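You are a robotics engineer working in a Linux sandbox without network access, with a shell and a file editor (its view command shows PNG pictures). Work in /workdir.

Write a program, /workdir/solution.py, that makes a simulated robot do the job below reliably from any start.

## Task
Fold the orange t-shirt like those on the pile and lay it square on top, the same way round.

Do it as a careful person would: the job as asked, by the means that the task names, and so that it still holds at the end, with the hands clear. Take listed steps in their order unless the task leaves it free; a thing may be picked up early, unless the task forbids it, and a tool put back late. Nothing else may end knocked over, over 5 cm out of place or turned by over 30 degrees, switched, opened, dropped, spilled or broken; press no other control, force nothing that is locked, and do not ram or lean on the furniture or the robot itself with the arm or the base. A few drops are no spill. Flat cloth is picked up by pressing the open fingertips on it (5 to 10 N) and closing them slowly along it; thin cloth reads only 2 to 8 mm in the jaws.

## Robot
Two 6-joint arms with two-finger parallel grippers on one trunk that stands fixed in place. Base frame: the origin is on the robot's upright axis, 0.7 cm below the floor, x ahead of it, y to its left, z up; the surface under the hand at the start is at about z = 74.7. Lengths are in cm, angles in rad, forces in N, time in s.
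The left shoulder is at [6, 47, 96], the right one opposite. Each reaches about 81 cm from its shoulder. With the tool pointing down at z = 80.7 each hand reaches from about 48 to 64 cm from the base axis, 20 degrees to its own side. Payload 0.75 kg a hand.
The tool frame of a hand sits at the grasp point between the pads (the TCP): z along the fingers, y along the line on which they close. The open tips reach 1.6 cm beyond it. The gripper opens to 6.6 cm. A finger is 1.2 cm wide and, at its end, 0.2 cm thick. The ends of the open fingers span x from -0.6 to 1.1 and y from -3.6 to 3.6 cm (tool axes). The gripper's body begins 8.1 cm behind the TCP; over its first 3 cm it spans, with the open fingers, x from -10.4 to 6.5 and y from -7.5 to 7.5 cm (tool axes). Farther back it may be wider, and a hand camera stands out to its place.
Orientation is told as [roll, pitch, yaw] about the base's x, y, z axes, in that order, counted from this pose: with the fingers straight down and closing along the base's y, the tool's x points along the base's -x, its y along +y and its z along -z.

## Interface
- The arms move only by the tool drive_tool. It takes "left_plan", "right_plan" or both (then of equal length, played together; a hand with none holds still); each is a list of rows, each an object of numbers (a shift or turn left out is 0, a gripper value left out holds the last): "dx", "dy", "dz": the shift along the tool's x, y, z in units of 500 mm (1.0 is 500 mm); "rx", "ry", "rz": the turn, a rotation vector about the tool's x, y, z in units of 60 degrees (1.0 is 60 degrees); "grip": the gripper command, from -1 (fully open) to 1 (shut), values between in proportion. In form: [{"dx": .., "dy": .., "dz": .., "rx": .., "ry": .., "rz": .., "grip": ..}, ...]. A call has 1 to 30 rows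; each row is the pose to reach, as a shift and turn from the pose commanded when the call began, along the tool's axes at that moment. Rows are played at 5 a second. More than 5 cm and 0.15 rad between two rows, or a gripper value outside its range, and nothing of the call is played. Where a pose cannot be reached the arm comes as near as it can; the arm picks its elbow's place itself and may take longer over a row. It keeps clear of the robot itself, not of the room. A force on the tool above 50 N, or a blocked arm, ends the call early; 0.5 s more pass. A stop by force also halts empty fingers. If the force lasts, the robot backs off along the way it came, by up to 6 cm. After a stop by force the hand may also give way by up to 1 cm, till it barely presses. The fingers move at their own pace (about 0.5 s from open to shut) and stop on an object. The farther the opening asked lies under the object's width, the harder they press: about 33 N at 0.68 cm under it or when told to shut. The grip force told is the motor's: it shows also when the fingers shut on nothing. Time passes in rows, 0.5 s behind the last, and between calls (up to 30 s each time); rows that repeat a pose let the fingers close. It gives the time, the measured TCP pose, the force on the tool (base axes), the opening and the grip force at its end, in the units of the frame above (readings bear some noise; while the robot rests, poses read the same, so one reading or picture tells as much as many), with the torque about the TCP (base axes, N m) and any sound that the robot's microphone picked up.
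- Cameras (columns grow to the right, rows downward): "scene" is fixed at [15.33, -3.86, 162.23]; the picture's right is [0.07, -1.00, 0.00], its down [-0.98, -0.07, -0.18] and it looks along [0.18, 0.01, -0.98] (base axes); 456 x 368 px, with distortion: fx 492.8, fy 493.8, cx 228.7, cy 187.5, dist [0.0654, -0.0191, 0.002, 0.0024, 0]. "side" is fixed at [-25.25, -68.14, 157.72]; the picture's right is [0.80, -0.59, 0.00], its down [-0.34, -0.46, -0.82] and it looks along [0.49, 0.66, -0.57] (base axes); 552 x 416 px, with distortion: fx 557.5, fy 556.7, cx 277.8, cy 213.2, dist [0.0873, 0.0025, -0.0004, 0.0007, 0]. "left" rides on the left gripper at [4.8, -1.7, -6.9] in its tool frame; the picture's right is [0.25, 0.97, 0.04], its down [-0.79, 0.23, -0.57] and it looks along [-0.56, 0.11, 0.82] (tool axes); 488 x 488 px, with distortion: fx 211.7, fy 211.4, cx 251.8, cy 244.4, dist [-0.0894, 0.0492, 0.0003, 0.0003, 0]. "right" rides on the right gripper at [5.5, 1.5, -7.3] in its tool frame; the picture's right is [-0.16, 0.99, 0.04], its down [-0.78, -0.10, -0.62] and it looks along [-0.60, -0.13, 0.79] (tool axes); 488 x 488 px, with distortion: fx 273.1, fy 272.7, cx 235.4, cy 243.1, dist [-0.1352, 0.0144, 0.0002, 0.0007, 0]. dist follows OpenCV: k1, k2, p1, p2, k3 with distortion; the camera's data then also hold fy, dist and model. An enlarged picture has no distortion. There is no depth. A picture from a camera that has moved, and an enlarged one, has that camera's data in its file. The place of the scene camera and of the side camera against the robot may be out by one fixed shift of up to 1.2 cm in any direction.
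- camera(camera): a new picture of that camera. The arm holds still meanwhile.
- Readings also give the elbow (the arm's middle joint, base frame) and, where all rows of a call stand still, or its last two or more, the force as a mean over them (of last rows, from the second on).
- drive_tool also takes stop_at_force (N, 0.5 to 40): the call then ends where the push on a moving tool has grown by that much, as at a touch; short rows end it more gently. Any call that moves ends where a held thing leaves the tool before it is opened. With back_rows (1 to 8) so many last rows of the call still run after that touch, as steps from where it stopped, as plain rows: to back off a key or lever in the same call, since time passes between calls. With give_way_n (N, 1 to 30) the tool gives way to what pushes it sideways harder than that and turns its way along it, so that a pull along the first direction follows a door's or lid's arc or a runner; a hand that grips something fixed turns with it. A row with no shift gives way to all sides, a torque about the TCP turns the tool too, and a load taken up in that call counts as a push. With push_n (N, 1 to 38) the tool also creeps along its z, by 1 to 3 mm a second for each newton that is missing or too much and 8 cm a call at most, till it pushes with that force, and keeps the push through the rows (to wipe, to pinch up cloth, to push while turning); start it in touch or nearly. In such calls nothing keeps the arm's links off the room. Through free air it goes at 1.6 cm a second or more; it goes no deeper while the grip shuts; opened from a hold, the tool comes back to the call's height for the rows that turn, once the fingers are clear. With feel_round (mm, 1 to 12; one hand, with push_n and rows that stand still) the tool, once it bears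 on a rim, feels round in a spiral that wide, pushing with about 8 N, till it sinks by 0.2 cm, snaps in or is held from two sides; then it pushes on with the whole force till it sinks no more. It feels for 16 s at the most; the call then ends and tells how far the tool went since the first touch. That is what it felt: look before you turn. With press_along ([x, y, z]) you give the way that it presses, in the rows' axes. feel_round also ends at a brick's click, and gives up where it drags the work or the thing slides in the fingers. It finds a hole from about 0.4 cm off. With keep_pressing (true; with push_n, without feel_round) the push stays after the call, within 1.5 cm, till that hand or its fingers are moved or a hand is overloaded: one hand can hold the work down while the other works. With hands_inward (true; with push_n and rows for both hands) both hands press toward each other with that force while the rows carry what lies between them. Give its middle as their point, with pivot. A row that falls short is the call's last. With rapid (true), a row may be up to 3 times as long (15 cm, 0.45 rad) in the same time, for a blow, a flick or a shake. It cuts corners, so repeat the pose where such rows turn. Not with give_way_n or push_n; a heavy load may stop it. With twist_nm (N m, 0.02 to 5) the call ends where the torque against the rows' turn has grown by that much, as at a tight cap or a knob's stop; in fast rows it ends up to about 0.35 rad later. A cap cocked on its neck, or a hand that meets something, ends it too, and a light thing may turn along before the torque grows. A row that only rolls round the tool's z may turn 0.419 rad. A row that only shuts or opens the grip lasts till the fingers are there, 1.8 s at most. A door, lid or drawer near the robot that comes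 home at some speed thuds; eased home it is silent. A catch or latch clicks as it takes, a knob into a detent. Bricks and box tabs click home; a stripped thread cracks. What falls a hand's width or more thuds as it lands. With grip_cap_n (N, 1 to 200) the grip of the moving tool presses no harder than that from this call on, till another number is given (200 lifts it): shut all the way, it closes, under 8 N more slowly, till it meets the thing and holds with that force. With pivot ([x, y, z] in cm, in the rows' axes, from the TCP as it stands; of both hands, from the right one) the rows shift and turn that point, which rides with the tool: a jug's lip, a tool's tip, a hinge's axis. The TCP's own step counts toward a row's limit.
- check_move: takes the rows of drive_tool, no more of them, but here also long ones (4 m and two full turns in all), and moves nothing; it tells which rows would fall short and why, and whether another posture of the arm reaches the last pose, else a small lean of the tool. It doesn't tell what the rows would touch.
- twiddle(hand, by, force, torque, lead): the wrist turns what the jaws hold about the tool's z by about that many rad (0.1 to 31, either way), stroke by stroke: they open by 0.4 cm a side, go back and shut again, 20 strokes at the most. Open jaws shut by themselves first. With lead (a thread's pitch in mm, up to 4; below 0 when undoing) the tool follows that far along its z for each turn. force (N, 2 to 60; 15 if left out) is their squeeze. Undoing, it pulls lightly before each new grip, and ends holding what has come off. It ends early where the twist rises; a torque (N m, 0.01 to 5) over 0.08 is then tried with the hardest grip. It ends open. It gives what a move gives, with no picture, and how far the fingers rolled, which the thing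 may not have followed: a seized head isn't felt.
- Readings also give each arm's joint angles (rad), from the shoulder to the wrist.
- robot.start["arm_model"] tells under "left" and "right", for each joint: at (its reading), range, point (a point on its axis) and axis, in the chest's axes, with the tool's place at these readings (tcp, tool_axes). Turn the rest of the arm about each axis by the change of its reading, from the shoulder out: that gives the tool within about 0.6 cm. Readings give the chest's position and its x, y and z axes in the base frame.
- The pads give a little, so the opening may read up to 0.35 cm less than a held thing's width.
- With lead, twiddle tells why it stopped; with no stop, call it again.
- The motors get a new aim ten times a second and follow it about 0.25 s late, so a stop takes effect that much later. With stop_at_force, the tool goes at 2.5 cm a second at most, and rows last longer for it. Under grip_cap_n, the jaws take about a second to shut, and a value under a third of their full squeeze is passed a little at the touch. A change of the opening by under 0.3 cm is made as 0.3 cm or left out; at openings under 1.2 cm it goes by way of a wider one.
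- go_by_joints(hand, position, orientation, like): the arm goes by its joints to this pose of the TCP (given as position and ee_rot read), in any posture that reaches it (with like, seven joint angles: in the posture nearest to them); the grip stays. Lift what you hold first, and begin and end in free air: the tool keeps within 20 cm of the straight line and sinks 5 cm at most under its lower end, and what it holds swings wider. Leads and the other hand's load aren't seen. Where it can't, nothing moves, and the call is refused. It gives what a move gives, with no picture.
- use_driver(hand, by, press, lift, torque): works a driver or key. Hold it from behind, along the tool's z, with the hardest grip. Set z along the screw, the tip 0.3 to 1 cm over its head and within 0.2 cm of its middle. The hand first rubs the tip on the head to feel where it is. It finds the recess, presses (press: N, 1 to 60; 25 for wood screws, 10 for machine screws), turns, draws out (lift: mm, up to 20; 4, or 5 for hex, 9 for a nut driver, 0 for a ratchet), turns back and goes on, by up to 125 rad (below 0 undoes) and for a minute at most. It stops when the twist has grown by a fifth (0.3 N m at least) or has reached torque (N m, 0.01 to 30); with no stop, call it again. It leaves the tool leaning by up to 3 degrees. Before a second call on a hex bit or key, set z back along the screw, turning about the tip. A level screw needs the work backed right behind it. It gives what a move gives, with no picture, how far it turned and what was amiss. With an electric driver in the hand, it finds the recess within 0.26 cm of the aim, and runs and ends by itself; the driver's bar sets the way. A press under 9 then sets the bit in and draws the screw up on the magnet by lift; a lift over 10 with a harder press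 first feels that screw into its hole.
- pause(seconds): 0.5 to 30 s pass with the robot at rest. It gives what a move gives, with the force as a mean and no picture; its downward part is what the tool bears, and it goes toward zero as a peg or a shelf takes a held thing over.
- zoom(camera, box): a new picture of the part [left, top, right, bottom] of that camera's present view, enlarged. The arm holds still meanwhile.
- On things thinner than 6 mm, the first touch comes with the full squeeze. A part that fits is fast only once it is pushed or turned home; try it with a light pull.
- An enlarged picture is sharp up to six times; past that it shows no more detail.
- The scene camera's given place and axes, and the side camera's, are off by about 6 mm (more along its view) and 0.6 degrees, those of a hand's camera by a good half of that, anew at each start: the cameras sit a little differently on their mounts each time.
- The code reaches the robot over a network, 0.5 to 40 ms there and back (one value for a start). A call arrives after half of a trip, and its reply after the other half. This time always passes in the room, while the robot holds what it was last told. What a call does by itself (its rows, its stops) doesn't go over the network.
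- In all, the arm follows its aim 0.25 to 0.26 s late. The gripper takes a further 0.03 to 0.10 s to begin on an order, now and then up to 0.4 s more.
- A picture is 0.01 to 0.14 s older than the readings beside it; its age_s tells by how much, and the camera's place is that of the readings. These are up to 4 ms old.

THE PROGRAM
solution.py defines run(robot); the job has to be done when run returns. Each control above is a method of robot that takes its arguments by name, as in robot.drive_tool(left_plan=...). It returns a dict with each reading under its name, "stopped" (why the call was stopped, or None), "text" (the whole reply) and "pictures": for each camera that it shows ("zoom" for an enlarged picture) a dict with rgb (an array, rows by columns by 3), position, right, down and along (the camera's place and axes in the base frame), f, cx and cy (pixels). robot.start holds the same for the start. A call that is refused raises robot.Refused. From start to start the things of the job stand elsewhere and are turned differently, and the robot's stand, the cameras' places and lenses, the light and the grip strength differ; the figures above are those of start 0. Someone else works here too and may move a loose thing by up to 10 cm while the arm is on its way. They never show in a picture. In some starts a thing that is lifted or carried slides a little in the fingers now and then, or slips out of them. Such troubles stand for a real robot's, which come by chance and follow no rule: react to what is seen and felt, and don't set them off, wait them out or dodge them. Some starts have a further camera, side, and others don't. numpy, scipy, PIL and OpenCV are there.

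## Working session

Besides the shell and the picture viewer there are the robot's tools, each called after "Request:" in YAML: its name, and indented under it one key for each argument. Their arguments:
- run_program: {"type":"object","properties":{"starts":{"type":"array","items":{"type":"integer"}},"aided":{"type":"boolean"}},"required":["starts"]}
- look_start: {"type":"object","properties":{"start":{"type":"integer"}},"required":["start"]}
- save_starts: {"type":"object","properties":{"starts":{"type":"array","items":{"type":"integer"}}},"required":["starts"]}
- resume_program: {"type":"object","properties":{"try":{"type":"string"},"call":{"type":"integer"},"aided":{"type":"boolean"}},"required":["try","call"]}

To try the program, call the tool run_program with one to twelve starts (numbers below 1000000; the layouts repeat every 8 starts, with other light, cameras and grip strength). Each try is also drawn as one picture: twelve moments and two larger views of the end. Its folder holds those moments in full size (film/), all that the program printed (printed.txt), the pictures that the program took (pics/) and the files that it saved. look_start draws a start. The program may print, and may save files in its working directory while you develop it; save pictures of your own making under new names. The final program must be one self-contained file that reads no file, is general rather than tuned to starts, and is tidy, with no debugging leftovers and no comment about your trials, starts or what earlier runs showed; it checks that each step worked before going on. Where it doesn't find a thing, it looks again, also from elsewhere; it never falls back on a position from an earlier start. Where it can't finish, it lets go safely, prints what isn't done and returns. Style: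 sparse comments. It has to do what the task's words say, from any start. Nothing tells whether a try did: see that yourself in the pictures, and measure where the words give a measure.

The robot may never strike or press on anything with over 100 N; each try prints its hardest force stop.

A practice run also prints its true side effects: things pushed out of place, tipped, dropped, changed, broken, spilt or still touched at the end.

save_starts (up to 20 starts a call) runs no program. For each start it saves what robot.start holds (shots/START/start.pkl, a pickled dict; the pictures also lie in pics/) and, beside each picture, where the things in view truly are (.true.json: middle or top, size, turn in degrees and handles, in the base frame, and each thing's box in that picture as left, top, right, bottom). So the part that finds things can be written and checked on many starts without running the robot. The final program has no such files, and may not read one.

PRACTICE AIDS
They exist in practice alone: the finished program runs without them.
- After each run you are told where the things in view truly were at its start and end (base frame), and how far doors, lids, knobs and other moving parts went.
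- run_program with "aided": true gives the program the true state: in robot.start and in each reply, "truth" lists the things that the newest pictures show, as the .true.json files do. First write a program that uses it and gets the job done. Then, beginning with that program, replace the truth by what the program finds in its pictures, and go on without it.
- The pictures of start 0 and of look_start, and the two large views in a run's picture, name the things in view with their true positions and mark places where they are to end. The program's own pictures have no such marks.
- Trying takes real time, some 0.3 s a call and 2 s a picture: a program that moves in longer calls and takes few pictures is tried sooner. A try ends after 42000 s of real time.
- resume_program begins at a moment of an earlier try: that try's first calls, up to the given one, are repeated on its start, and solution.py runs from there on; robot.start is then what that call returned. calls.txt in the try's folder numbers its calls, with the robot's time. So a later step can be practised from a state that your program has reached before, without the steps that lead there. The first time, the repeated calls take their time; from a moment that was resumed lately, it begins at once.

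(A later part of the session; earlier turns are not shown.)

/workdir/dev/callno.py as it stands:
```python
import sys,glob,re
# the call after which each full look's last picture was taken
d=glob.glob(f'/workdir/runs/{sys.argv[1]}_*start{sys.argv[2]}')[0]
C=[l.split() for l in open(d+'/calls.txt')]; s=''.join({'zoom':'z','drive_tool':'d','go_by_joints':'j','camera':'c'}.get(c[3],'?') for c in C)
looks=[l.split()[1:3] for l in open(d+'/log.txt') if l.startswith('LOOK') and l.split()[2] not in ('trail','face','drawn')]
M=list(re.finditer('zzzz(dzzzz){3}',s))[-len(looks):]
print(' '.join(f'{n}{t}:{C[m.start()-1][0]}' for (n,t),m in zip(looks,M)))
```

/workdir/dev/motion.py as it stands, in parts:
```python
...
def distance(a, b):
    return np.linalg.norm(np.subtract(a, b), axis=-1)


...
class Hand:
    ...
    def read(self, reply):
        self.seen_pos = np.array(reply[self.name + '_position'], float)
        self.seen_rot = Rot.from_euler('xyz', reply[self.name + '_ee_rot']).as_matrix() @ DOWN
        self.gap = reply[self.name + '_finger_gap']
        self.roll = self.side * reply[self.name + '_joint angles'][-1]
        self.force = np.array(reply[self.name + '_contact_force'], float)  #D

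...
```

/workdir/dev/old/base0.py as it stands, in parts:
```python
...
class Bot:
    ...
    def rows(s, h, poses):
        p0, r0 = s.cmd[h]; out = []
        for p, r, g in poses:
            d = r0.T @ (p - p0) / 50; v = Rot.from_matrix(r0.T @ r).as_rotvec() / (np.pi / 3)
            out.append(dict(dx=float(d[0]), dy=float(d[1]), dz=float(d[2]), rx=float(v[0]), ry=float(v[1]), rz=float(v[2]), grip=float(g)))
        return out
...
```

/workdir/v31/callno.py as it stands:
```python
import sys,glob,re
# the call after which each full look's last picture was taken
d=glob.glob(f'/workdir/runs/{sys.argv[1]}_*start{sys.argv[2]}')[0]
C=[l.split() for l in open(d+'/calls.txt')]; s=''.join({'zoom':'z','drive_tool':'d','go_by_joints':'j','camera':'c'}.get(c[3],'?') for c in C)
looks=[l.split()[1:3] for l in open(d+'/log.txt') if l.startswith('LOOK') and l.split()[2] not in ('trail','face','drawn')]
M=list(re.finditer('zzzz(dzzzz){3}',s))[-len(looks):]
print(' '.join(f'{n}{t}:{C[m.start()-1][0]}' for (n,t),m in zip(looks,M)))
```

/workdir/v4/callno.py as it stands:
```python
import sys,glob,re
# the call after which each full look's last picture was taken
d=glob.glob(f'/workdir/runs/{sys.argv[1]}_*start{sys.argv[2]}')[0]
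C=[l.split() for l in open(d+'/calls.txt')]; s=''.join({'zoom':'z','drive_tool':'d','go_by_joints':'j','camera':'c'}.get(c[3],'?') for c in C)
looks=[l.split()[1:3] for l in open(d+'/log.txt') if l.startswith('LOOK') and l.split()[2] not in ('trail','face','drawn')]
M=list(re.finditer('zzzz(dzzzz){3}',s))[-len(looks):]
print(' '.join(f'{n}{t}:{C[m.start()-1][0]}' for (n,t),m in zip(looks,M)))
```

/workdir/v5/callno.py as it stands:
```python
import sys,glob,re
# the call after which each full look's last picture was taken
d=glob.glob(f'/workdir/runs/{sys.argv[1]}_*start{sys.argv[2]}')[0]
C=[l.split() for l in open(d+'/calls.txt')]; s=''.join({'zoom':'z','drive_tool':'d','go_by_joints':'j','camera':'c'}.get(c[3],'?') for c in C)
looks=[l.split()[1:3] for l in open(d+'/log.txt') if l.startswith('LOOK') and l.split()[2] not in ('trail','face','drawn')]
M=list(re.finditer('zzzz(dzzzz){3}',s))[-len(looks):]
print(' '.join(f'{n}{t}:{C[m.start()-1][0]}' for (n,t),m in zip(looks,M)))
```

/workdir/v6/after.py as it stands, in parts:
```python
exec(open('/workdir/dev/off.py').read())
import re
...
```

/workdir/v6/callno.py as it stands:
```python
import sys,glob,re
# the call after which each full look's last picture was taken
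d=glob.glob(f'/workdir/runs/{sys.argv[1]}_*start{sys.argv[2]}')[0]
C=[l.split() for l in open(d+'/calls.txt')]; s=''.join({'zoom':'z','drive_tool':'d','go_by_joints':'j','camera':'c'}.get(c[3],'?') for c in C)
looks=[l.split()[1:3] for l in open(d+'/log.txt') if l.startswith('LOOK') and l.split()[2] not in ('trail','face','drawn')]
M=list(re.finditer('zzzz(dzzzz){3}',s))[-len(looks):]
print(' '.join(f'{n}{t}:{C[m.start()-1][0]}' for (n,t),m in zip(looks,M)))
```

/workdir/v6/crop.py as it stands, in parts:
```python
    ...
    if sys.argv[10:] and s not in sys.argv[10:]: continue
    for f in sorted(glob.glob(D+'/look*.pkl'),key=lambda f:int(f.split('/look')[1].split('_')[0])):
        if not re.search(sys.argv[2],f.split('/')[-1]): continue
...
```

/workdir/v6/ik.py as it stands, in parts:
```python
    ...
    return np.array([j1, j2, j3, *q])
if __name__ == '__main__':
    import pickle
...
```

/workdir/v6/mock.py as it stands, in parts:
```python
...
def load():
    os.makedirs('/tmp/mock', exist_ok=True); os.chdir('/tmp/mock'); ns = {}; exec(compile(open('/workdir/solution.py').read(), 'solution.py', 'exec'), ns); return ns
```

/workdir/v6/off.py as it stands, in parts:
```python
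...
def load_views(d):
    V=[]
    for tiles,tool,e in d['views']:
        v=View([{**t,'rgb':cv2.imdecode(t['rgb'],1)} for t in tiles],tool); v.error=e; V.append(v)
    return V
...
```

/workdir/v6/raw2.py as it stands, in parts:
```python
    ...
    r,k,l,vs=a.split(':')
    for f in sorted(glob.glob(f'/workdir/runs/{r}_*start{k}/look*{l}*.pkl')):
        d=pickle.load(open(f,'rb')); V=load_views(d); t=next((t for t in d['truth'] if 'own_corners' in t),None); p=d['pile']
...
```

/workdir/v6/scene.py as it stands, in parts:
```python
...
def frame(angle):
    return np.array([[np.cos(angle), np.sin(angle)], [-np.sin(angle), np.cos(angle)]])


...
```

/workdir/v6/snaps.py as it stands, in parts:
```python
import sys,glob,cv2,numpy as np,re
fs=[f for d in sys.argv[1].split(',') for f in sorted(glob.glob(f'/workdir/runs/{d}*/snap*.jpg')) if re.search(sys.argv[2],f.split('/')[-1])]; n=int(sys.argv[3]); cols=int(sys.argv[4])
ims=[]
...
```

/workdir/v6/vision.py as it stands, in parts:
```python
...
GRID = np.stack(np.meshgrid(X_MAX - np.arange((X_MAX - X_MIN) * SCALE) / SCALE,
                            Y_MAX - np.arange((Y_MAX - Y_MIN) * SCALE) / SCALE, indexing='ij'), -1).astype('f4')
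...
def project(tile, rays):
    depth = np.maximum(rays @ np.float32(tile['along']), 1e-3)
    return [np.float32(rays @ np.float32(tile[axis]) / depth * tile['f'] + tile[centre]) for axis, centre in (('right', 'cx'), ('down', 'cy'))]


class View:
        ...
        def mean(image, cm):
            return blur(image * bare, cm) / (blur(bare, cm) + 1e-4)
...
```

View /workdir/m.png

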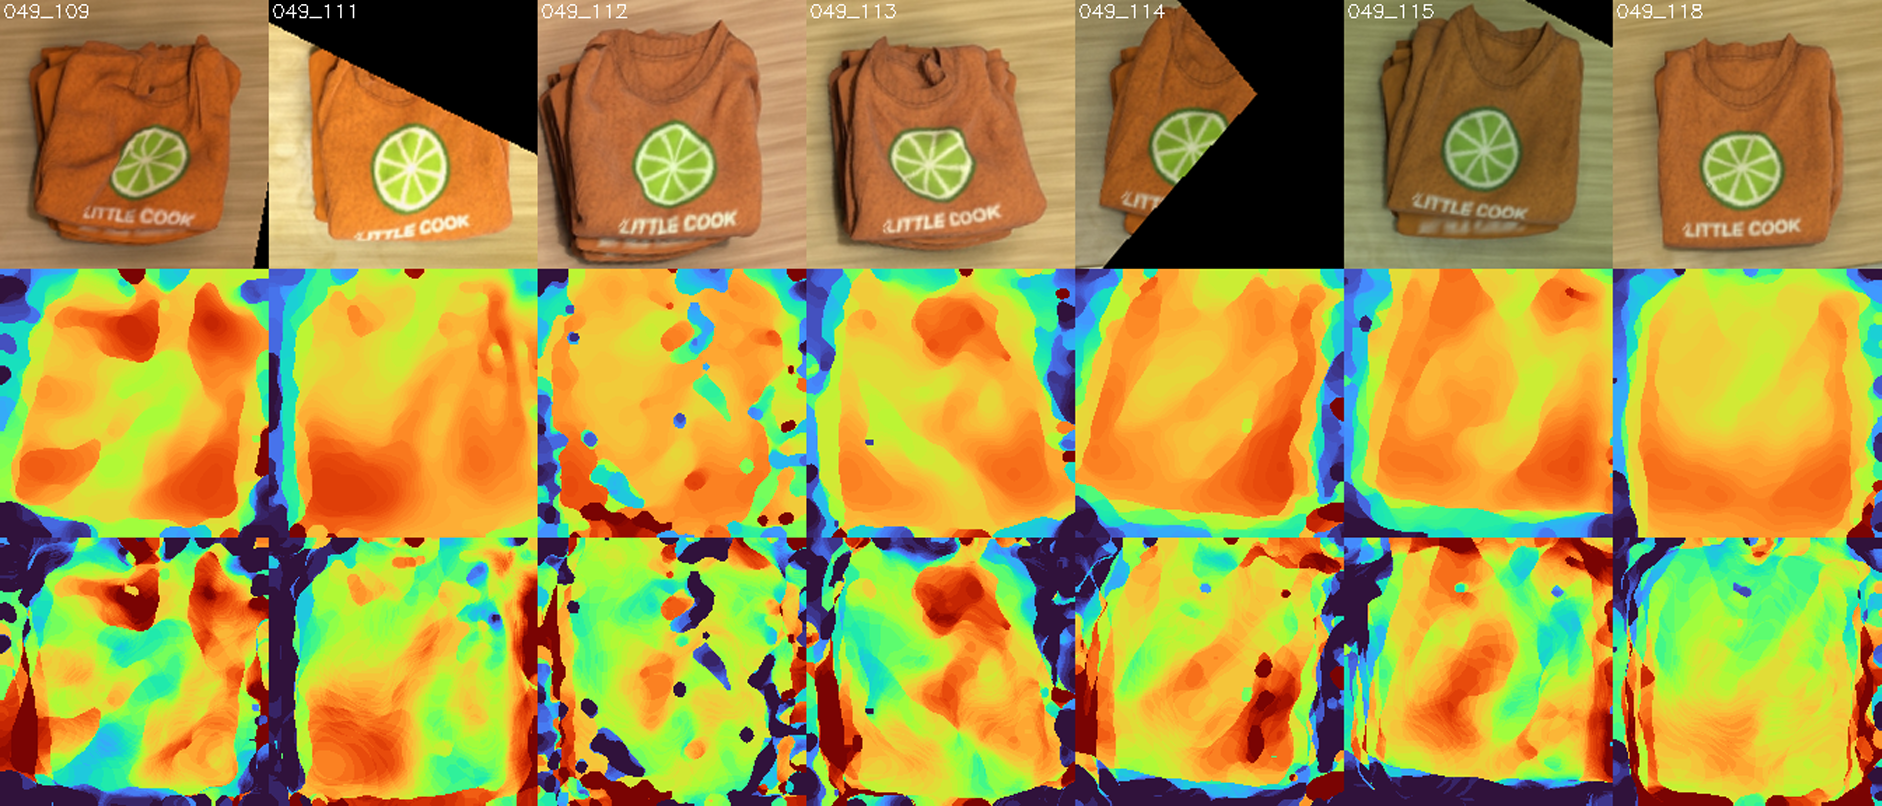

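```bash
cd /workdir/dev; cat > last.py <<'EOF'
exec(open('/workdir/dev/off.py').read())
import re
# last.py RUN px spec,spec.. [starts]: a column per start; spec = tag:size[:index]; best view
def best(d,c,size,px,h,ang=0):
    V=load_views(d); g=c+np.moveaxis(np.mgrid[size/2:-size/2:px*1j,size/2:-size/2:px*1j],0,-1)@frame(ang); out=[]
    for v in V:
        rays=np.float32(v.rays(g.reshape(-1,2),d['z']+h)).reshape(px,px,3); im=np.zeros((px,px,3),'u1')
        for t in v.tiles:
            u,w=project(t,rays); ok=(u>1)&(w>1)&(u<t['rgb'].shape[1]-2)&(w<t['rgb'].shape[0]-2); im[ok]=cv2.remap(t['rgb'],u,w,cv2.INTER_LINEAR)[ok]
        k=px//8; out.append(((im.max(2)>35)[k:-k,k:-k].mean()-.25*distance(v.origin[:2],c)/(v.origin[2]-d['z'])+.03*(v.tool is None),im))
    return np.ascontiguousarray(max(out,key=lambda o:o[0])[1][...,::-1])
if __name__=='__main__':
  px=int(sys.argv[2]); cols=[]
  for D in sorted(sum((glob.glob(f'/workdir/runs/{r}_*') for r in sys.argv[1].split(',')),[])):
    k=D.split('start')[-1]
    if sys.argv[4:] and k not in sys.argv[4:]: continue
    fs=sorted(glob.glob(D+'/look*.pkl'),key=lambda f:int(f.split('/look')[1].split('_')[0])); tags=[f.split('_')[-1][:-4] for f in fs]; ims=[]
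    for spec in sys.argv[3].split(','):
        tag,size,*i=spec.split(':'); m=[f for f,t,n in zip(fs,tags,tags[1:]+['']) if (t==tag and (n!=tag or tag!='packet')) or (tag=='flat' and t=='open' and n=='half')]
        try: f=m[int(i[0]) if i else -1]
        except IndexError: ims.append(np.zeros((px,px,3),'u1')); continue
        d=pickle.load(open(f,'rb')); mk=np.unpackbits(d['mask']).reshape(GRID.shape[:2])>0
        top=tag in('lain','top','clear','pushed'); c=d['pile']['centre'] if top or not mk.any() else (GRID[mk].max(0)+GRID[mk].min(0))/2
        im=best(d,c,float(size),px,7 if top else 1,d['pile']['angle'] if top else 0); cv2.putText(im,k+' '+f.split('look')[-1][:-4],(2,12),0,.45,(255,255,255),1); ims.append(im)
    if any(i.any() for i in ims): cols.append(np.vstack(ims))
  n=int(os.environ.get('COLS',len(cols))); cols+=[cols[0]*0]*(-len(cols)%n)
  cv2.imwrite('/workdir/m.png',np.vstack([np.hstack(cols[i:i+n]) for i in range(0,len(cols),n)]))
EOF
python3 last.py 049 178 flat:58,half:54,strip:54,packet:32
```

```text
(no output)
```

View /workdir/m.png

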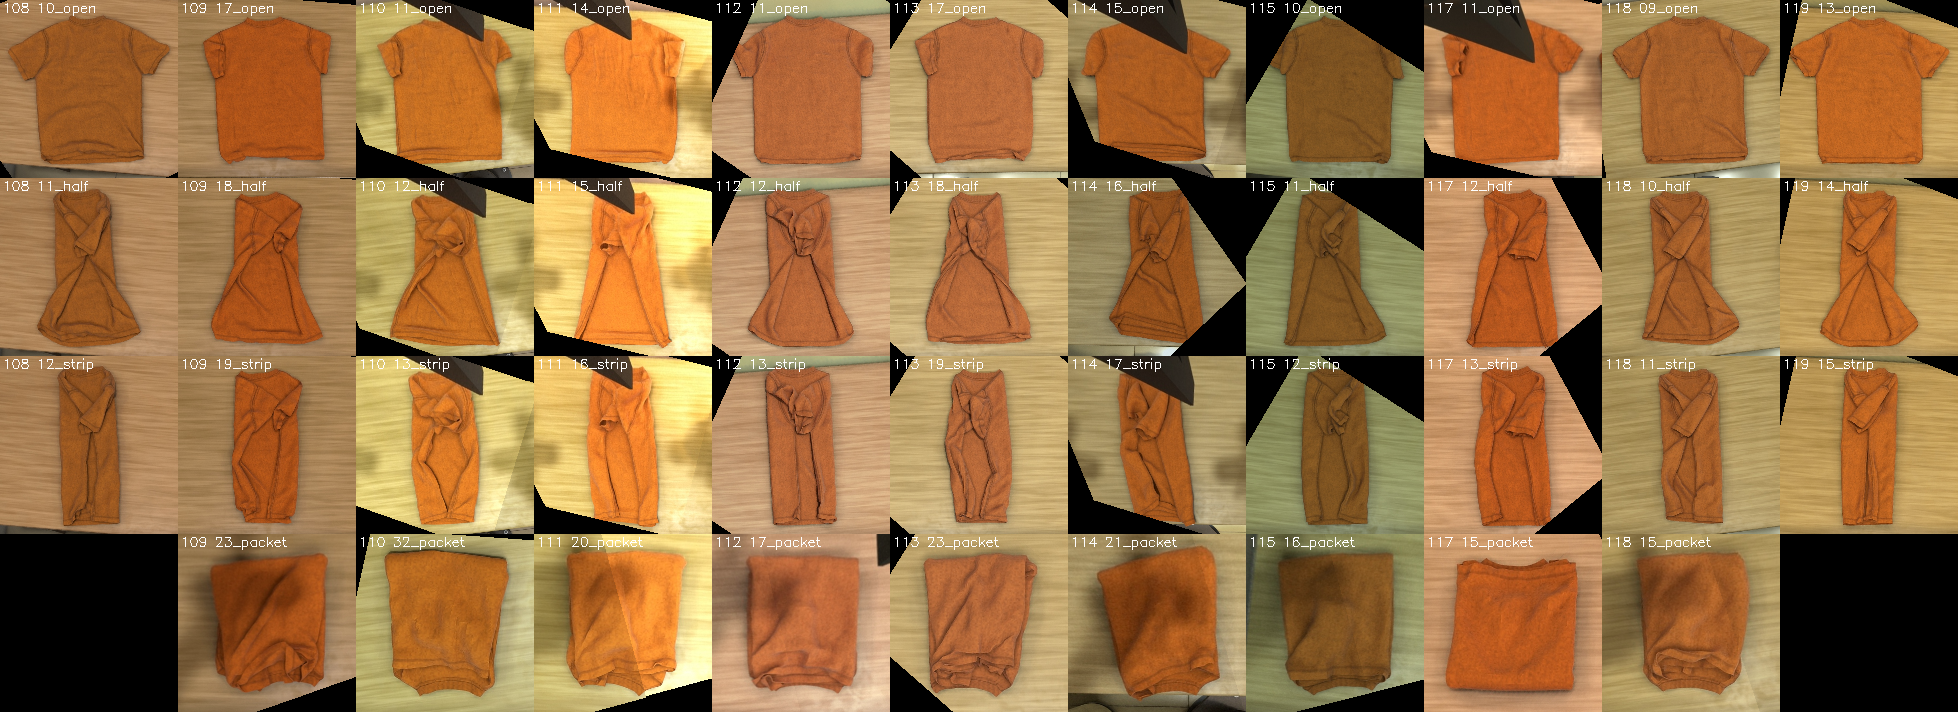

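```bash
cd /workdir/dev; python3 t_half.py 048 049; grep -H "^strip" ../runs/049*/log.txt | sed 's/.*start//; s/.log.txt//' | cut -c1-260; for k in 109 110 111 112 113 114 115 117 118; do grep "^packet" ../runs/049*start$k/log.txt | sed "s/^/$k /" | cut -c1-290 | sed -n '1p;3p'; done; cat t_half.py | cut -c1-240
```

```text
048_100  | span 20 at -12.5 17.4 d 71.0 gap 0.23  err   2.3   1.6   0.4 | span 26 at -15.0 18.9 d 71.7 gap 0.30  err  -0.2  -0.0   0.8
048_101  | span 25 at -13.0 20.5 d 71.7 gap 0.31  err   0.2   0.2   0.1 | span 27 at -15.5 20.0 d 71.8 gap 0.20  err   1.3   1.3   3.5
048_102  | span 23 at -13.0 18.4 d 71.8 gap 0.21  err   0.5   1.3   1.7 | span 19 at -12.5 16.0 d 71.4 gap 0.14  err   0.4   0.8   1.4
048_103  | span 19 at -12.5 15.6 d 68.8 gap 0.19  err   1.5   0.6   3.5 | span 23 at -14.5 18.2 d 72.0 gap 0.22  err   0.5   0.6   1.5
048_106  | span 21 at -12.5 15.9 d 71.8 gap 0.20  err  -0.2   0.5   0.5 | span 21 at -16.0 16.1 d 71.8 gap 0.20  err   1.3   1.0   2.2
048_107  | span 20 at -12.5 17.2 d 71.2 gap 0.32  err  -0.4  -0.1  -1.0 | span 20 at -12.5 16.8 d 70.9 gap 0.23  err  -0.3   0.0   0.7
048_96   | span 21 at -12.5 17.6 d 69.4 gap 0.33  err   0.7   0.5   0.3 | span 26 at -16.0 20.2 d 71.4 gap 0.20  err   0.1   0.0   0.2
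048_97   | span 22 at -12.5 18.9 d 71.5 gap 0.22  err   0.7   0.2  -0.6 | span 25 at -15.0 19.8 d 71.4 gap 0.19  err  -3.6  -3.5  -2.9
048_97   | span 20 at -12.5 16.7 d 69.3 gap 0.44  err  -1.6  -1.4  -0.8 | span 22 at -12.5 17.9 d 71.1 gap 0.25  err   0.1   0.3   0.4
048_99   | span 21 at -12.5 16.9 d 68.8 gap 0.34  err  -0.1   0.4   0.6 | span 20 at -12.5 15.5 d 69.7 gap 0.48  err   0.0  -1.5  -1.8
049_108  | span 26 at -14.0 20.0 d 71.3 gap 0.29  err  -1.3  -1.6  -1.7 | span 27 at -16.5 19.3 d 71.1 gap 0.25  err   0.5   0.3   0.0
049_109  | span 21 at -12.5 17.8 d 70.4 gap 0.32  err   0.2  -0.1  -0.4 | span 20 at -14.5 15.9 d 71.4 gap 0.32  err   1.5   1.0   2.4
049_110  | span 21 at -12.5 16.4 d 68.3 gap 0.56  err   0.3  -0.3  -0.4 | span 22 at -13.0 18.1 d 71.1 gap 0.16  err   1.6   0.9   0.3
049_111  | span 19 at -12.5 16.2 d 70.2 gap 0.28  err   1.9   1.4   1.2 | span 20 at -12.5 15.2 d 69.5 gap 0.39  err   0.6  -0.2  -1.3
049_112  | span 25 at -13.5 19.9 d 71.4 gap 0.28  err   0.3   0.6   0.7 | span 22 at -13.0 18.1 d 71.5 gap 0.30  err   1.2   0.9   0.9
049_113  | span 20 at -12.5 15.8 d 69.0 gap 0.36  err   1.2   0.2  -0.7 | span 21 at -13.5 18.2 d 71.4 gap 0.34  err  -0.1  -0.5  -0.9
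049_114  | span 22 at -12.5 16.8 d 70.9 gap 0.22  err   1.1   1.3   1.3 | span 27 at -16.5 20.2 d 71.3 gap 0.25  err  -0.4  -0.8  -1.0
049_115  | span 24 at -13.0 20.5 d 71.2 gap 0.29  err   1.8   1.1   0.4 | span 20 at -12.5 17.1 d 71.2 gap 0.26  err  -0.4  -0.8  -1.0
049_117  | span 19 at -12.5 14.9 d 67.7 gap 0.34  err   1.4  -0.4  -0.5 | span 26 at -16.0 19.6 d 71.5 gap 0.21  err   0.6   0.6   1.1
049_118  | span 25 at -13.0 20.5 d 71.4 gap 0.29  err   0.2   0.2   0.3 | span 26 at -14.5 20.0 d 71.3 gap 0.25  err  -0.4  -0.3  -0.4
049_119  | span 27 at -15.0 20.2 d 70.9 gap 0.32  err  -0.2  -0.5  -0.9 | span 26 at -14.5 19.7 d 71.3 gap 0.25  err  -1.1  -1.1  -0.8
108:strip [75.91  1.49] 2.6200020756446563 widths [16.8 17.3 17.5 17.3 17.1 17.2 17.3 17.3 16.8 16.9 16.7 16.5 16.3] middles [ 0.3   0.25  0.05 -0.05 -0.05  0.   -0.05  0.05  0.   -0.05 -0.05  0.05  0.05] hems [-48.4 -48.4]
109:strip [74.71  2.09] -0.2619276937196061 widths [16.7 18.5 19.2 19.5 19.7 19.9 19.7 19.4 19.5 19.3 18.7 19.4 19.8] middles [-0.45  0.05  0.    0.15  0.25  0.15 -0.15  0.    0.05  0.15  0.25 -0.1  -0.5 ] hems [-43.8 -47.1]
110:strip [73.18  1.88] 3.2450339625260014 widths [16.4 17.7 18.7 19.2 19.7 19.8 20.1 19.9 19.4 18.7 18.5 18.  17.7] middles [ 0.3   0.05 -0.05  0.1  -0.05 -0.2   0.05 -0.05 -0.1   0.05 -0.05  0.1   0.15] hems [-47.6 -47.8]
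111:strip [74.1   0.95] 1.4492231976628405 widths [18.9 19.7 20.2 20.4 20.4 20.5 20.3 20.  19.6 19.2 18.6 18.  17.8] middles [-0.75 -0.75 -0.5  -0.3  -0.1  -0.15 -0.15  0.    0.    0.1   0.2   0.3   0.1 ] hems [-47.7 -49.8]
112:strip [74.07  1.01] 2.290120199370629 widths [18.9 19.4 19.3 19.3 19.3 19.2 19.2 19.1 19.3 19.3 19.5 19.2 19.4] middles [-0.15 -0.3  -0.25 -0.15 -0.05 -0.   -0.    0.05  0.05  0.15  0.15  0.    0.  ] hems [-48.2 -48.2]
113:strip [73.31  2.  ] 1.9270106814921755 widths [15.8 16.9 17.8 18.5 18.5 19.3 19.8 19.7 18.9 18.3 17.5 16.3 16.3] middles [ 0.1  -0.15 -0.2  -0.15 -0.25 -0.15  0.2   0.45  0.35  0.15  0.05 -0.45 -0.25] hems [-46.7 -47.3]
114:strip [75.39  2.84] 4.463667775937736 widths [17.8 18.3 18.6 19.  19.2 19.  18.6 18.7 18.4 18.4 18.3 18.3 18. ] middles [-1.4  -1.25 -0.9  -0.7  -0.4  -0.1  -0.    0.25  0.2   0.2   0.25  0.15  0.1 ] hems [-46.7 -48.9]
115:strip [74.06  2.49] 0.273444161736257 widths [18.9 19.4 19.9 20.1 20.1 20.1 20.1 20.  19.5 19.2 18.7 18.3 17.8] middles [-0.15 -0.1  -0.15 -0.05 -0.05 -0.05 -0.05 -0.    0.05  0.   -0.05 -0.05 -0.  ] hems [-48.4 -48.2]
117:strip [75.21  2.79] 1.0545904594642195 widths [21.2 21.7 21.6 21.7 21.9 21.7 21.3 20.5 19.8 19.2 18.4 18.9 18.9] middles [-0.5  -0.35 -0.2  -0.05  0.15  0.25  0.35  0.35  0.1  -0.1  -0.5  -0.55 -0.55] hems [-48.8 -48.9]
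118:strip [73.84  1.97] 2.1190774377814794 widths [17.2 17.1 17.4 18.1 18.1 17.3 17.3 17.3 17.3 17.5 17.5 17.6 17.6] middles [-0.2  -0.05 -0.1   0.15  0.05 -0.25 -0.15 -0.05  0.05  0.05 -0.05  0.    0.1 ] hems [-46.4 -47.7]
119:strip [74.96  0.29] -1.3057849660996583 widths [15.5 15.6 15.7 16.1 16.1 16.3 16.7 16.5 16.3 16.3 16.1 16.1 16.1] middles [-0.05  0.   -0.05  0.05  0.15  0.05  0.15  0.15  0.05 -0.05 -0.05 -0.25 -0.35] hems [-48.4 -48. ]
109 packet [56.02  1.93] 0.20871620942359645 size 23.2 19.7 fill 0.95 [[11.4, 12.4, 12.2, 11.0, 10.3, 11.1, 11.3, 11.4], [-10.6, -10.8, -11.2, -11.4, -11.6, -11.6, -11.6, -11.3]] [[10.0, 10.1, 10.0, 10.0, 9.8, 9.8, 9.6, 9.4], [-9.7, -9.5, -9.5, -9.3, -9.9, -10.1, -10.6, -10.5]] ([[45.6, -8
109 packet [40.36 23.69] -177.05847560535514 size 23.6 19.8 fill 0.96 [[11.7, 12.6, 12.4, 11.6, 11.1, 11.4, 11.3, 11.9], [-11.0, -11.4, -11.4, -11.4, -11.5, -11.3, -11.5, -11.7]] [[10.0, 10.1, 10.2, 10.1, 10.0, 9.7, 9.6, 9.5], [-10.1, -10.0, -9.8, -9.4, -9.7, -9.8, -10.1, -10.2]] ([[30.5, 
110 packet [54.06  1.56] 3.7003307818710054 size 24.3 18.8 fill 0.97 [[11.3, 12.2, 13.5, 12.6, 12.5, 12.3, 12.6, 12.6], [-11.3, -11.5, -11.7, -11.7, -11.8, -11.6, -11.5, -11.4]] [[10.5, 10.1, 9.5, 9.3, 9.2, 9.0, 8.9, 9.1], [-10.2, -9.9, -9.6, -9.5, -9.2, -9.1, -8.9, -8.7]] ([[43.2, 11.5, 7
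110 packet [39.22 22.67] -165.6197824811362 size 25.5 18.9 fill 0.97 [[11.9, 12.9, 13.7, 13.3, 13.1, 13.2, 13.4, 13.8], [-11.6, -11.9, -12.1, -12.1, -12.1, -12.0, -12.0, -11.8]] [[10.6, 10.2, 10.0, 9.6, 9.5, 9.4, 9.3, 9.3], [-10.2, -9.9, -9.5, -9.2, -9.0, -8.9, -8.7, -8.4]] ([[27.2, 28.0, 
111 packet [55.76  0.74] 0.5897865049665985 size 23.7 19.7 fill 0.96 [[12.1, 12.4, 11.3, 11.3, 11.8, 12.7, 12.0, 11.5], [-11.1, -11.3, -11.3, -11.5, -11.5, -11.5, -11.5, -11.4]] [[10.4, 10.3, 10.2, 9.8, 9.6, 9.6, 9.6, 9.7], [-10.0, -10.0, -10.0, -9.9, -9.8, -9.5, -9.8, -10.0]] ([[44.0, 10.
111 packet [40.33 22.84] 178.26066383621006 size 24.8 19.5 fill 0.96 [[12.4, 12.2, 12.2, 12.1, 12.6, 13.5, 12.9, 12.0], [-11.5, -11.7, -11.7, -11.8, -12.1, -12.1, -11.9, -11.7]] [[10.4, 10.0, 9.9, 9.7, 9.6, 9.5, 9.3, 9.4], [-9.9, -9.9, -9.8, -9.8, -9.7, -9.4, -9.7, -10.0]] ([[27.8, 30.2, 7
112 packet [55.65  0.47] 5.543701964577799 size 22.9 19.7 fill 0.95 [[11.8, 11.8, 11.2, 10.6, 10.7, 11.0, 11.4, 11.9], [-10.7, -10.9, -11.1, -11.2, -11.3, -11.3, -11.2, -11.2]] [[10.2, 10.2, 9.8, 9.6, 9.6, 9.7, 9.8, 9.9], [-9.4, -9.7, -9.9, -10.0, -10.0, -9.9, -9.9, -9.9]] ([[43.7, 9.6, 76
112 packet [39.33 22.73] 178.90524135573216 size 24.1 19.4 fill 0.96 [[12.2, 12.5, 12.0, 11.7, 11.7, 11.8, 12.2, 12.4], [-11.7, -11.8, -12.0, -11.8, -11.8, -11.9, -11.7, -11.6]] [[9.6, 9.8, 9.6, 9.7, 9.5, 9.7, 9.8, 9.8], [-9.5, -9.7, -9.8, -9.8, -9.6, -9.8, -9.6, -9.5]] ([[28.1, 14.3, 76.9
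113 packet [54.37  0.4 ] 5.08850994391046 size 23.3 17.7 fill 0.97 [[12.3, 12.0, 11.8, 11.8, 11.7, 12.5, 12.3, 10.1], [-10.5, -10.6, -10.8, -10.9, -11.1, -11.2, -11.5, -11.4]] [[10.0, 9.8, 9.5, 9.3, 8.7, 8.0, 7.9, 7.8], [-9.3, -9.0, -8.8, -8.7, -8.7, -8.6, -8.6, -8.6]] ([[42.7, 9.5, 75.5],
113 packet [42.59 21.62] 179.5549345698537 size 24.6 17.9 fill 0.96 [[13.1, 12.6, 12.4, 12.3, 12.6, 13.4, 12.7, 10.3], [-11.1, -11.3, -11.3, -11.5, -12.0, -12.0, -11.8, -11.8]] [[9.9, 9.7, 9.4, 9.3, 8.9, 8.2, 8.0, 7.9], [-9.4, -9.2, -9.0, -9.0, -8.9, -8.8, -8.7, -8.7]] ([[30.0, 15.1, 76.1]
114 packet [55.69 -0.13] 3.583768304843973 size 24.0 18.9 fill 0.95 [[12.1, 12.6, 11.7, 11.8, 12.0, 12.8, 12.0, 11.4], [-11.0, -11.2, -11.3, -11.3, -11.4, -11.5, -11.6, -11.8]] [[10.4, 10.2, 9.7, 9.4, 9.2, 9.1, 8.9, 8.8], [-9.4, -9.7, -9.4, -9.5, -9.5, -9.5, -9.4, -9.3]] ([[43.8, 9.7, 76.6
114 packet [40.95 24.31] -169.49747898746804 size 25.3 19.1 fill 0.96 [[12.7, 13.0, 12.7, 12.7, 12.8, 13.5, 13.2, 12.1], [-11.4, -11.7, -11.9, -12.2, -12.3, -12.4, -12.5, -12.4]] [[10.5, 10.3, 10.0, 9.7, 9.5, 9.2, 9.1, 9.2], [-9.7, -9.7, -9.6, -9.5, -9.4, -9.3, -9.2, -9.0]] ([[27.8, 30.5, 
115 packet [54.37  1.63] 1.5012108655880168 size 23.7 19.2 fill 0.96 [[11.5, 12.6, 12.0, 11.6, 11.6, 11.9, 12.4, 12.2], [-11.3, -11.3, -11.4, -11.4, -11.4, -11.4, -11.6, -11.5]] [[10.1, 9.9, 9.8, 9.9, 9.7, 9.5, 9.2, 8.9], [-9.8, -9.8, -9.7, -9.6, -9.6, -9.5, -9.3, -9.6]] ([[42.3, 11.9, 75.
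115 packet [40.93 23.21] -177.74397868167236 size 24.6 19.8 fill 0.96 [[12.1, 13.4, 12.8, 12.4, 12.3, 12.4, 12.8, 11.8], [-11.7, -11.8, -11.7, -11.9, -12.0, -11.7, -11.6, -11.7]] [[10.5, 10.2, 10.1, 10.0, 10.0, 9.9, 9.5, 9.3], [-10.3, -10.2, -10.2, -10.0, -9.8, -9.6, -9.3, -9.4]] ([[28.0, 
117 packet [53.87  2.08] -2.424081868115766 size 23.4 20.8 fill 0.97 [[12.0, 12.3, 11.7, 11.1, 11.1, 11.2, 11.7, 11.4], [-10.9, -11.2, -11.3, -11.4, -11.5, -11.6, -11.5, -11.5]] [[11.0, 10.6, 10.4, 10.2, 10.1, 10.2, 10.3, 10.4], [-10.3, -10.3, -10.2, -10.4, -10.4, -10.5, -10.4, -10.7]] ([[
118 packet [55.13  0.24] 6.027468111709574 size 23.5 18.7 fill 0.95 [[11.1, 12.1, 11.7, 11.6, 11.8, 12.2, 12.4, 10.9], [-10.9, -11.0, -11.2, -11.4, -11.5, -11.6, -11.7, -11.6]] [[9.6, 9.8, 9.9, 9.7, 9.3, 9.1, 8.8, 8.7], [-9.6, -9.3, -9.4, -9.3, -9.5, -9.3, -9.1, -9.3]] ([[42.6, 6.9, 75.5],
118 packet [39.97 22.74] -179.69305832403705 size 24.7 18.3 fill 0.96 [[11.7, 12.7, 12.5, 12.5, 12.5, 12.9, 13.4, 11.5], [-11.7, -11.8, -12.0, -12.0, -12.1, -12.1, -12.0, -12.0]] [[9.5, 9.5, 9.3, 9.5, 8.9, 8.8, 8.7, 8.7], [-9.5, -9.4, -9.2, -9.4, -9.2, -9.0, -8.8, -8.8]] ([[28.8, 15.6, 74.
import glob,re,sys,numpy as np
np.set_printoptions(precision=1,suppress=True,linewidth=200)
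num=lambda s:[float(x) for x in re.findall(r'-?\d+\.?\d*',s)]
for a in sys.argv[1:]:
  for D in sorted(glob.glob(f'/workdir/runs/{a}*')):
    S=[]; cur=None
    for l in open(D+'/log.txt'):
        if l.startswith('BODY'): B=num(l); S=[]
        if l.startswith('sleeve'): cur=dict(n=num(l)); S.append(cur)
        elif cur is not None and 'push_n' in l: cur['gap']=num(l.split('gap')[1])[0]
        elif cur is not None and l.startswith('over'): cur['over']=num(l)
        elif l.startswith('half') and len(S)==2:
            e=np.array(num(l)[:14]).reshape(2,7); out=D[14:].replace('start','').ljust(8)
            for i,s in enumerate(S):
                n=s['n']; d=np.hypot(n[4]-6,n[5]-47*n[0])
                out+=' | span %.0f at %.1f %.1f d %.1f gap %.2f  err %5.1f %5.1f %5.1f'%(B[5+i],n[1],abs(n[2]),d,s['gap'],*(e[i,[0,3,6]]-n[3]))
            print(out); S=[]; cur=None
```

```bash
cd /workdir/dev; cat > rows.py <<'EOF'
import sys,glob,cv2,numpy as np,re
# rows.py RUN regex px every offset [starts]: a row of snaps per start
n=int(sys.argv[3]); rows=[]
for D in sorted(sum((glob.glob(f'/workdir/runs/{r}_*') for r in sys.argv[1].split(',')),[])):
    k=D.split('start')[-1]
    if sys.argv[6:] and k not in sys.argv[6:]: continue
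    fs=[f for f in sorted(glob.glob(D+'/snap*.jpg'),key=lambda f:int(f.split('snap')[1].split('_')[0])) if re.search(sys.argv[2],f.split('/')[-1])][int(sys.argv[5])::int(sys.argv[4])]; ims=[]
    for f in fs:
        im=cv2.resize(cv2.imread(f),(n,n),interpolation=cv2.INTER_AREA); cv2.putText(im,k+' '+f.split('snap')[-1][:-4],(2,12),0,.45,(255,255,255),1); ims.append(im)
    if ims: rows.append(ims)
m=max(map(len,rows)); cv2.imwrite('/workdir/m.png',np.vstack([np.hstack(r+[r[0]*0]*(m-len(r))) for r in rows]))
EOF
python3 rows.py 049 'slid|shut|lain|left' 290 3 0 109 112 113 115 118
```

```text
(no output)
```

View /workdir/m.png

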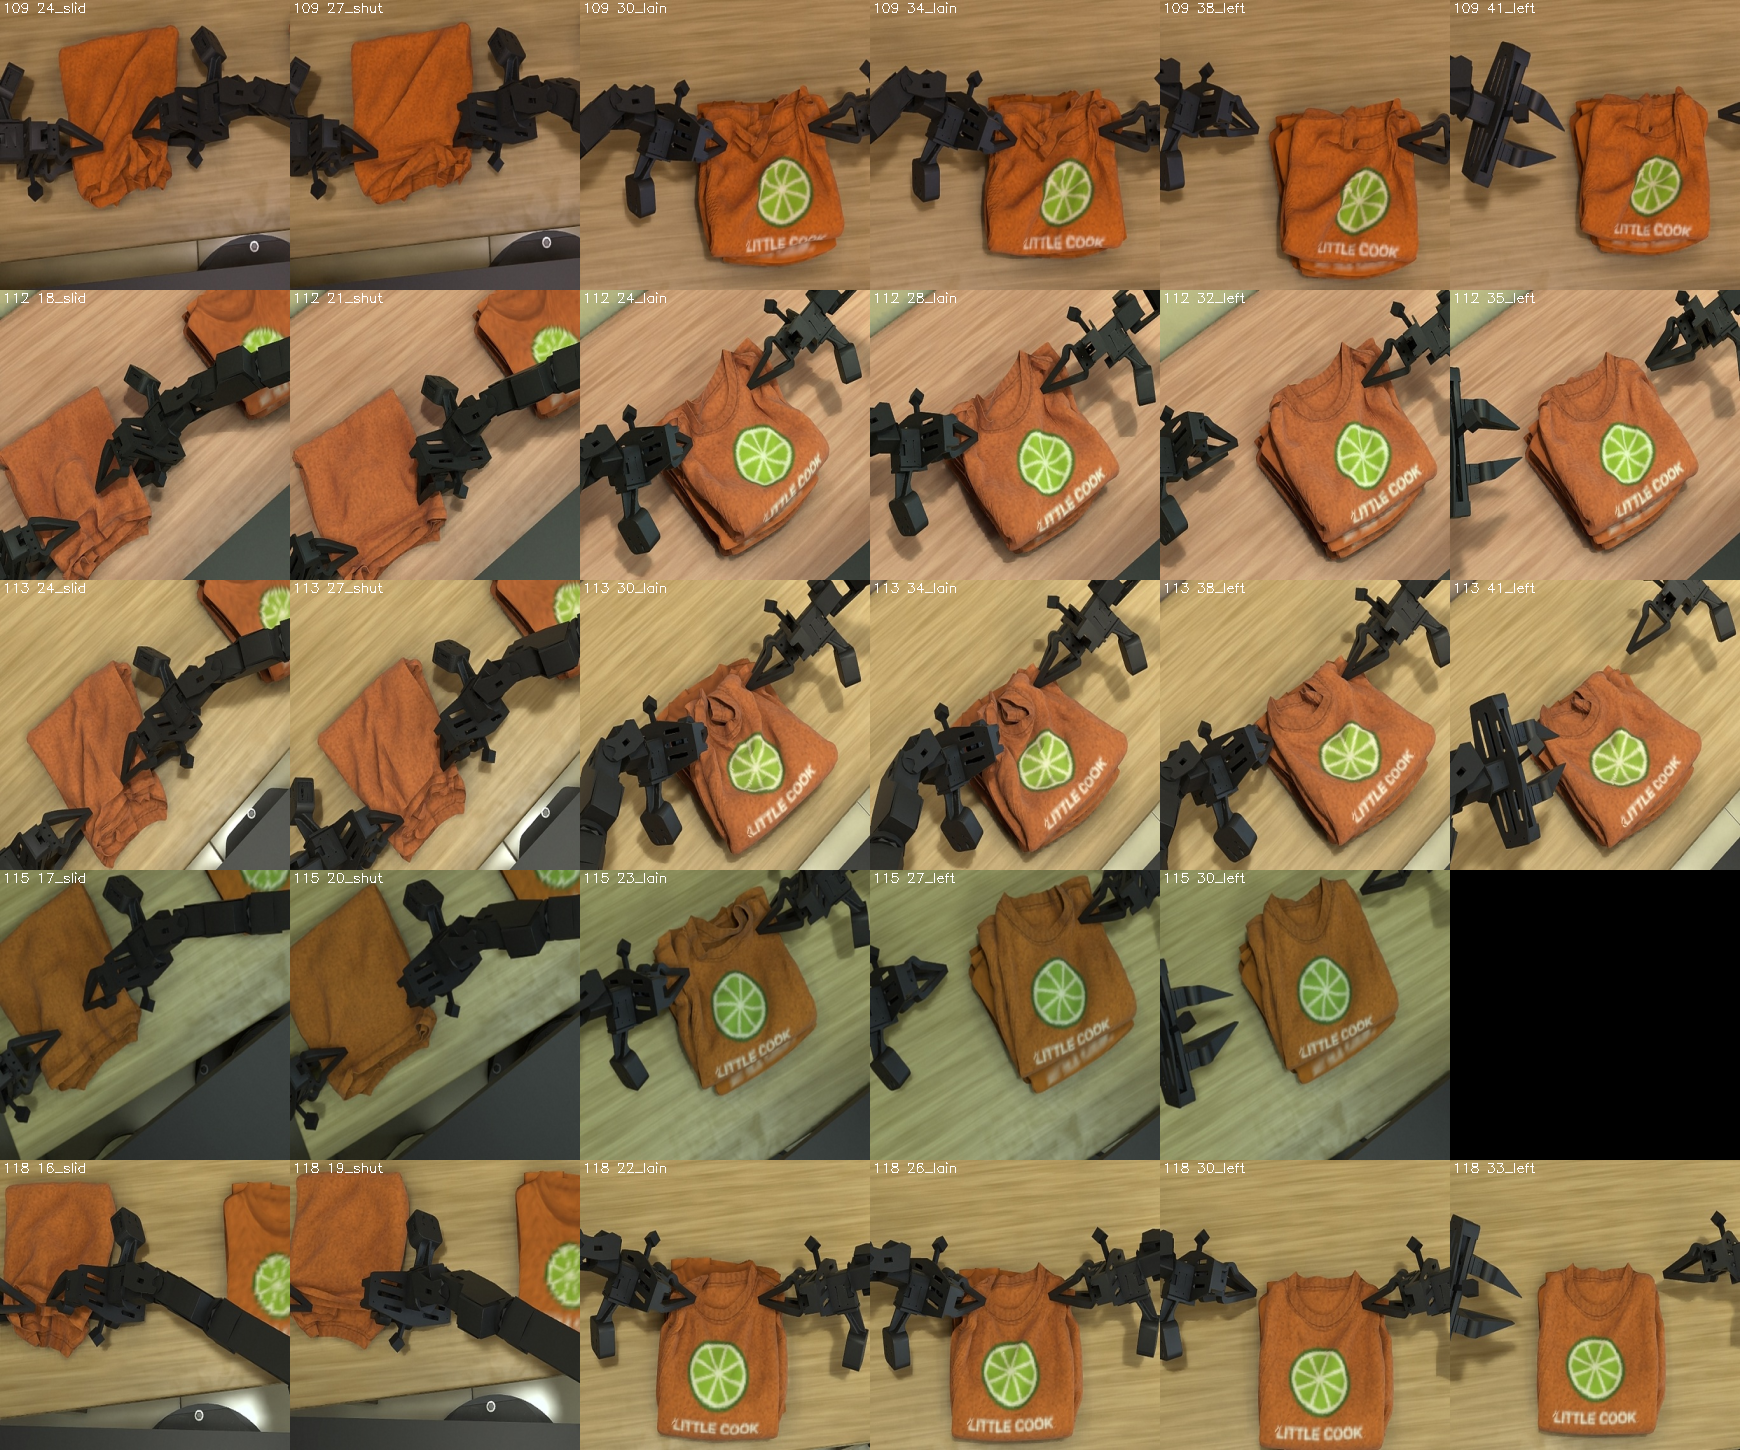

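```bash
cd /workdir/dev; python3 rows.py 049 'slid|shut' 240 3 1 109 112 113 115 118 111; cp ../m.png /tmp/a.png;  python3 rows.py 049 'slid|shut' 240 3 2 109 112 113 115 118 111; python3 -c "
import cv2,numpy as np
a=np.hstack([cv2.imread('/tmp/a.png'),cv2.imread('/workdir/m.png')]); cv2.imwrite('/workdir/m.png',np.hstack([a[:720],a[720:]]))"; for k in 109 110 112 113 115 118; do echo $k $(python3 callno.py 049 $k | tr ' ' '\n' | tail -9 | tr '\n' ' ') $(grep -B3 "^held" ../runs/049*start$k/log.txt | grep -o "real [0-9]*"); done; grep -A16 "^held" ../runs/049*start115/log.txt | cut -c1-150; ls -d ../runs/04[2-7]*; tail -qn1 ../runs/04[2-7]*/log.txt
```

```text
109 15across:324 17open:363 18half:407 19strip:451 21packet:490 22packet:526 23packet:551 33lain:647 37lain:672 real 6126
110 12half:264 13strip:308 15packet:347 16packet:383 17packet:409 18packet:434 25packet:479 32packet:524 39open:570 real 4386 real 4627 real 4853
112 16packet:398 17packet:424 27lain:522 31lain:544 38top:570 39clear:596 40clear:622 41clear:648 42clear:668 real 4752
113 14open:282 17open:319 18half:363 19strip:407 21packet:446 22packet:482 23packet:507 33lain:601 37lain:627 real 5712
115 8across:157 10open:195 11half:239 12strip:283 14packet:322 15packet:358 16packet:383 26lain:462 33top:488 real 4551
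118 6open:149 9open:186 10half:230 11strip:274 13packet:313 14packet:350 15packet:376 25lain:471 29lain:497 real 4086
held 7.000000000000002 [ 9.13 -9.53]
  l t443.9 (7s) cmd [32.9 36.5 81.4] err [-0.6 -0.3 -0.3] F [-2.3 -0.6  3.7] gap 6.61 
  r t443.9 (7s) cmd [33.9  9.7 81.4] err [-0.2 -0.7 -1.4] F [-3.8 -6.7  3.9] gap 6.61 
  l t444.6 (3s) cmd [33.5 35.3 78.8] err [-0.5  0.1 -0.2] F [-2.6  0.1  3.9] gap 6.61 
  r t444.6 (3s) cmd [34.1 11.9 79.9] err [-0.2 -0.8 -1.3] F [-5.1 -8.1  2.5] gap 6.61 
  l t445.9 (1s) cmd [33.4 34.9 77.3] err [-0.3  0.3  0.3] F [-6.5  7.6 18.5] gap 6.44 
  r t445.9 (1s) cmd [34.1 12.  78.4] err [ 0.1 -0.5 -0.4] F [-4.  -9.2 10.2] gap 6.55 
tips [([0.1, 12.5], np.float64(-0.2)), ([0.3, -12.1], np.float64(0.1))]
  l t446.9 (1s) cmd [33.5 33.4 77.3] err [0.3 1.2 0.4] F [-2.2  9.3 12.7] gap 6.44 
  r t446.9 (1s) cmd [34.  13.5 78.4] err [ 0.8 -0.9 -0.5] F [ -5.9 -12.3  10.5] gap 6.55 
tips [([0.8, 11.8], np.float64(-0.1)), ([0.9, -11.0], np.float64(0.1))]
  l t447.6 (1s) cmd [33.5 33.4 77.4] err [0.4 1.  0.3] F [-3.1 10.6 15.6] gap 6.47 
  r t447.6 (1s) cmd [34.  13.5 78.4] err [ 0.8 -0.8 -0.5] F [-3.6 -9.8  8.3] gap 6.55 
tips [([0.9, 11.6], np.float64(-0.1)), ([0.9, -10.9], np.float64(0.1))]
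  l t448.5 (1s) cmd [33.5 31.9 77.4] err [0.7 1.3 0.3] F [-2.4 11.6 13. ] gap 6.50 
  r t448.5 (1s) cmd [33.9 15.  78.4] err [ 1.2 -1.1 -0.6] F [ -3.7 -13.2  10.4] gap 6.55 
tips [([1.2, 10.4], np.float64(-0.1)), ([1.4, -9.7], np.float64(-0.0))]
../runs/042_start89
../runs/043_start89
../runs/044_start91
../runs/045_start91
../runs/046_start91
../runs/047_start91
real 1627.7400915622711
real 591.0317316055298
real 1289.0407288074493
real 1499.7358076572418
real 966.9306468963623
real 1317.1949696540833
```

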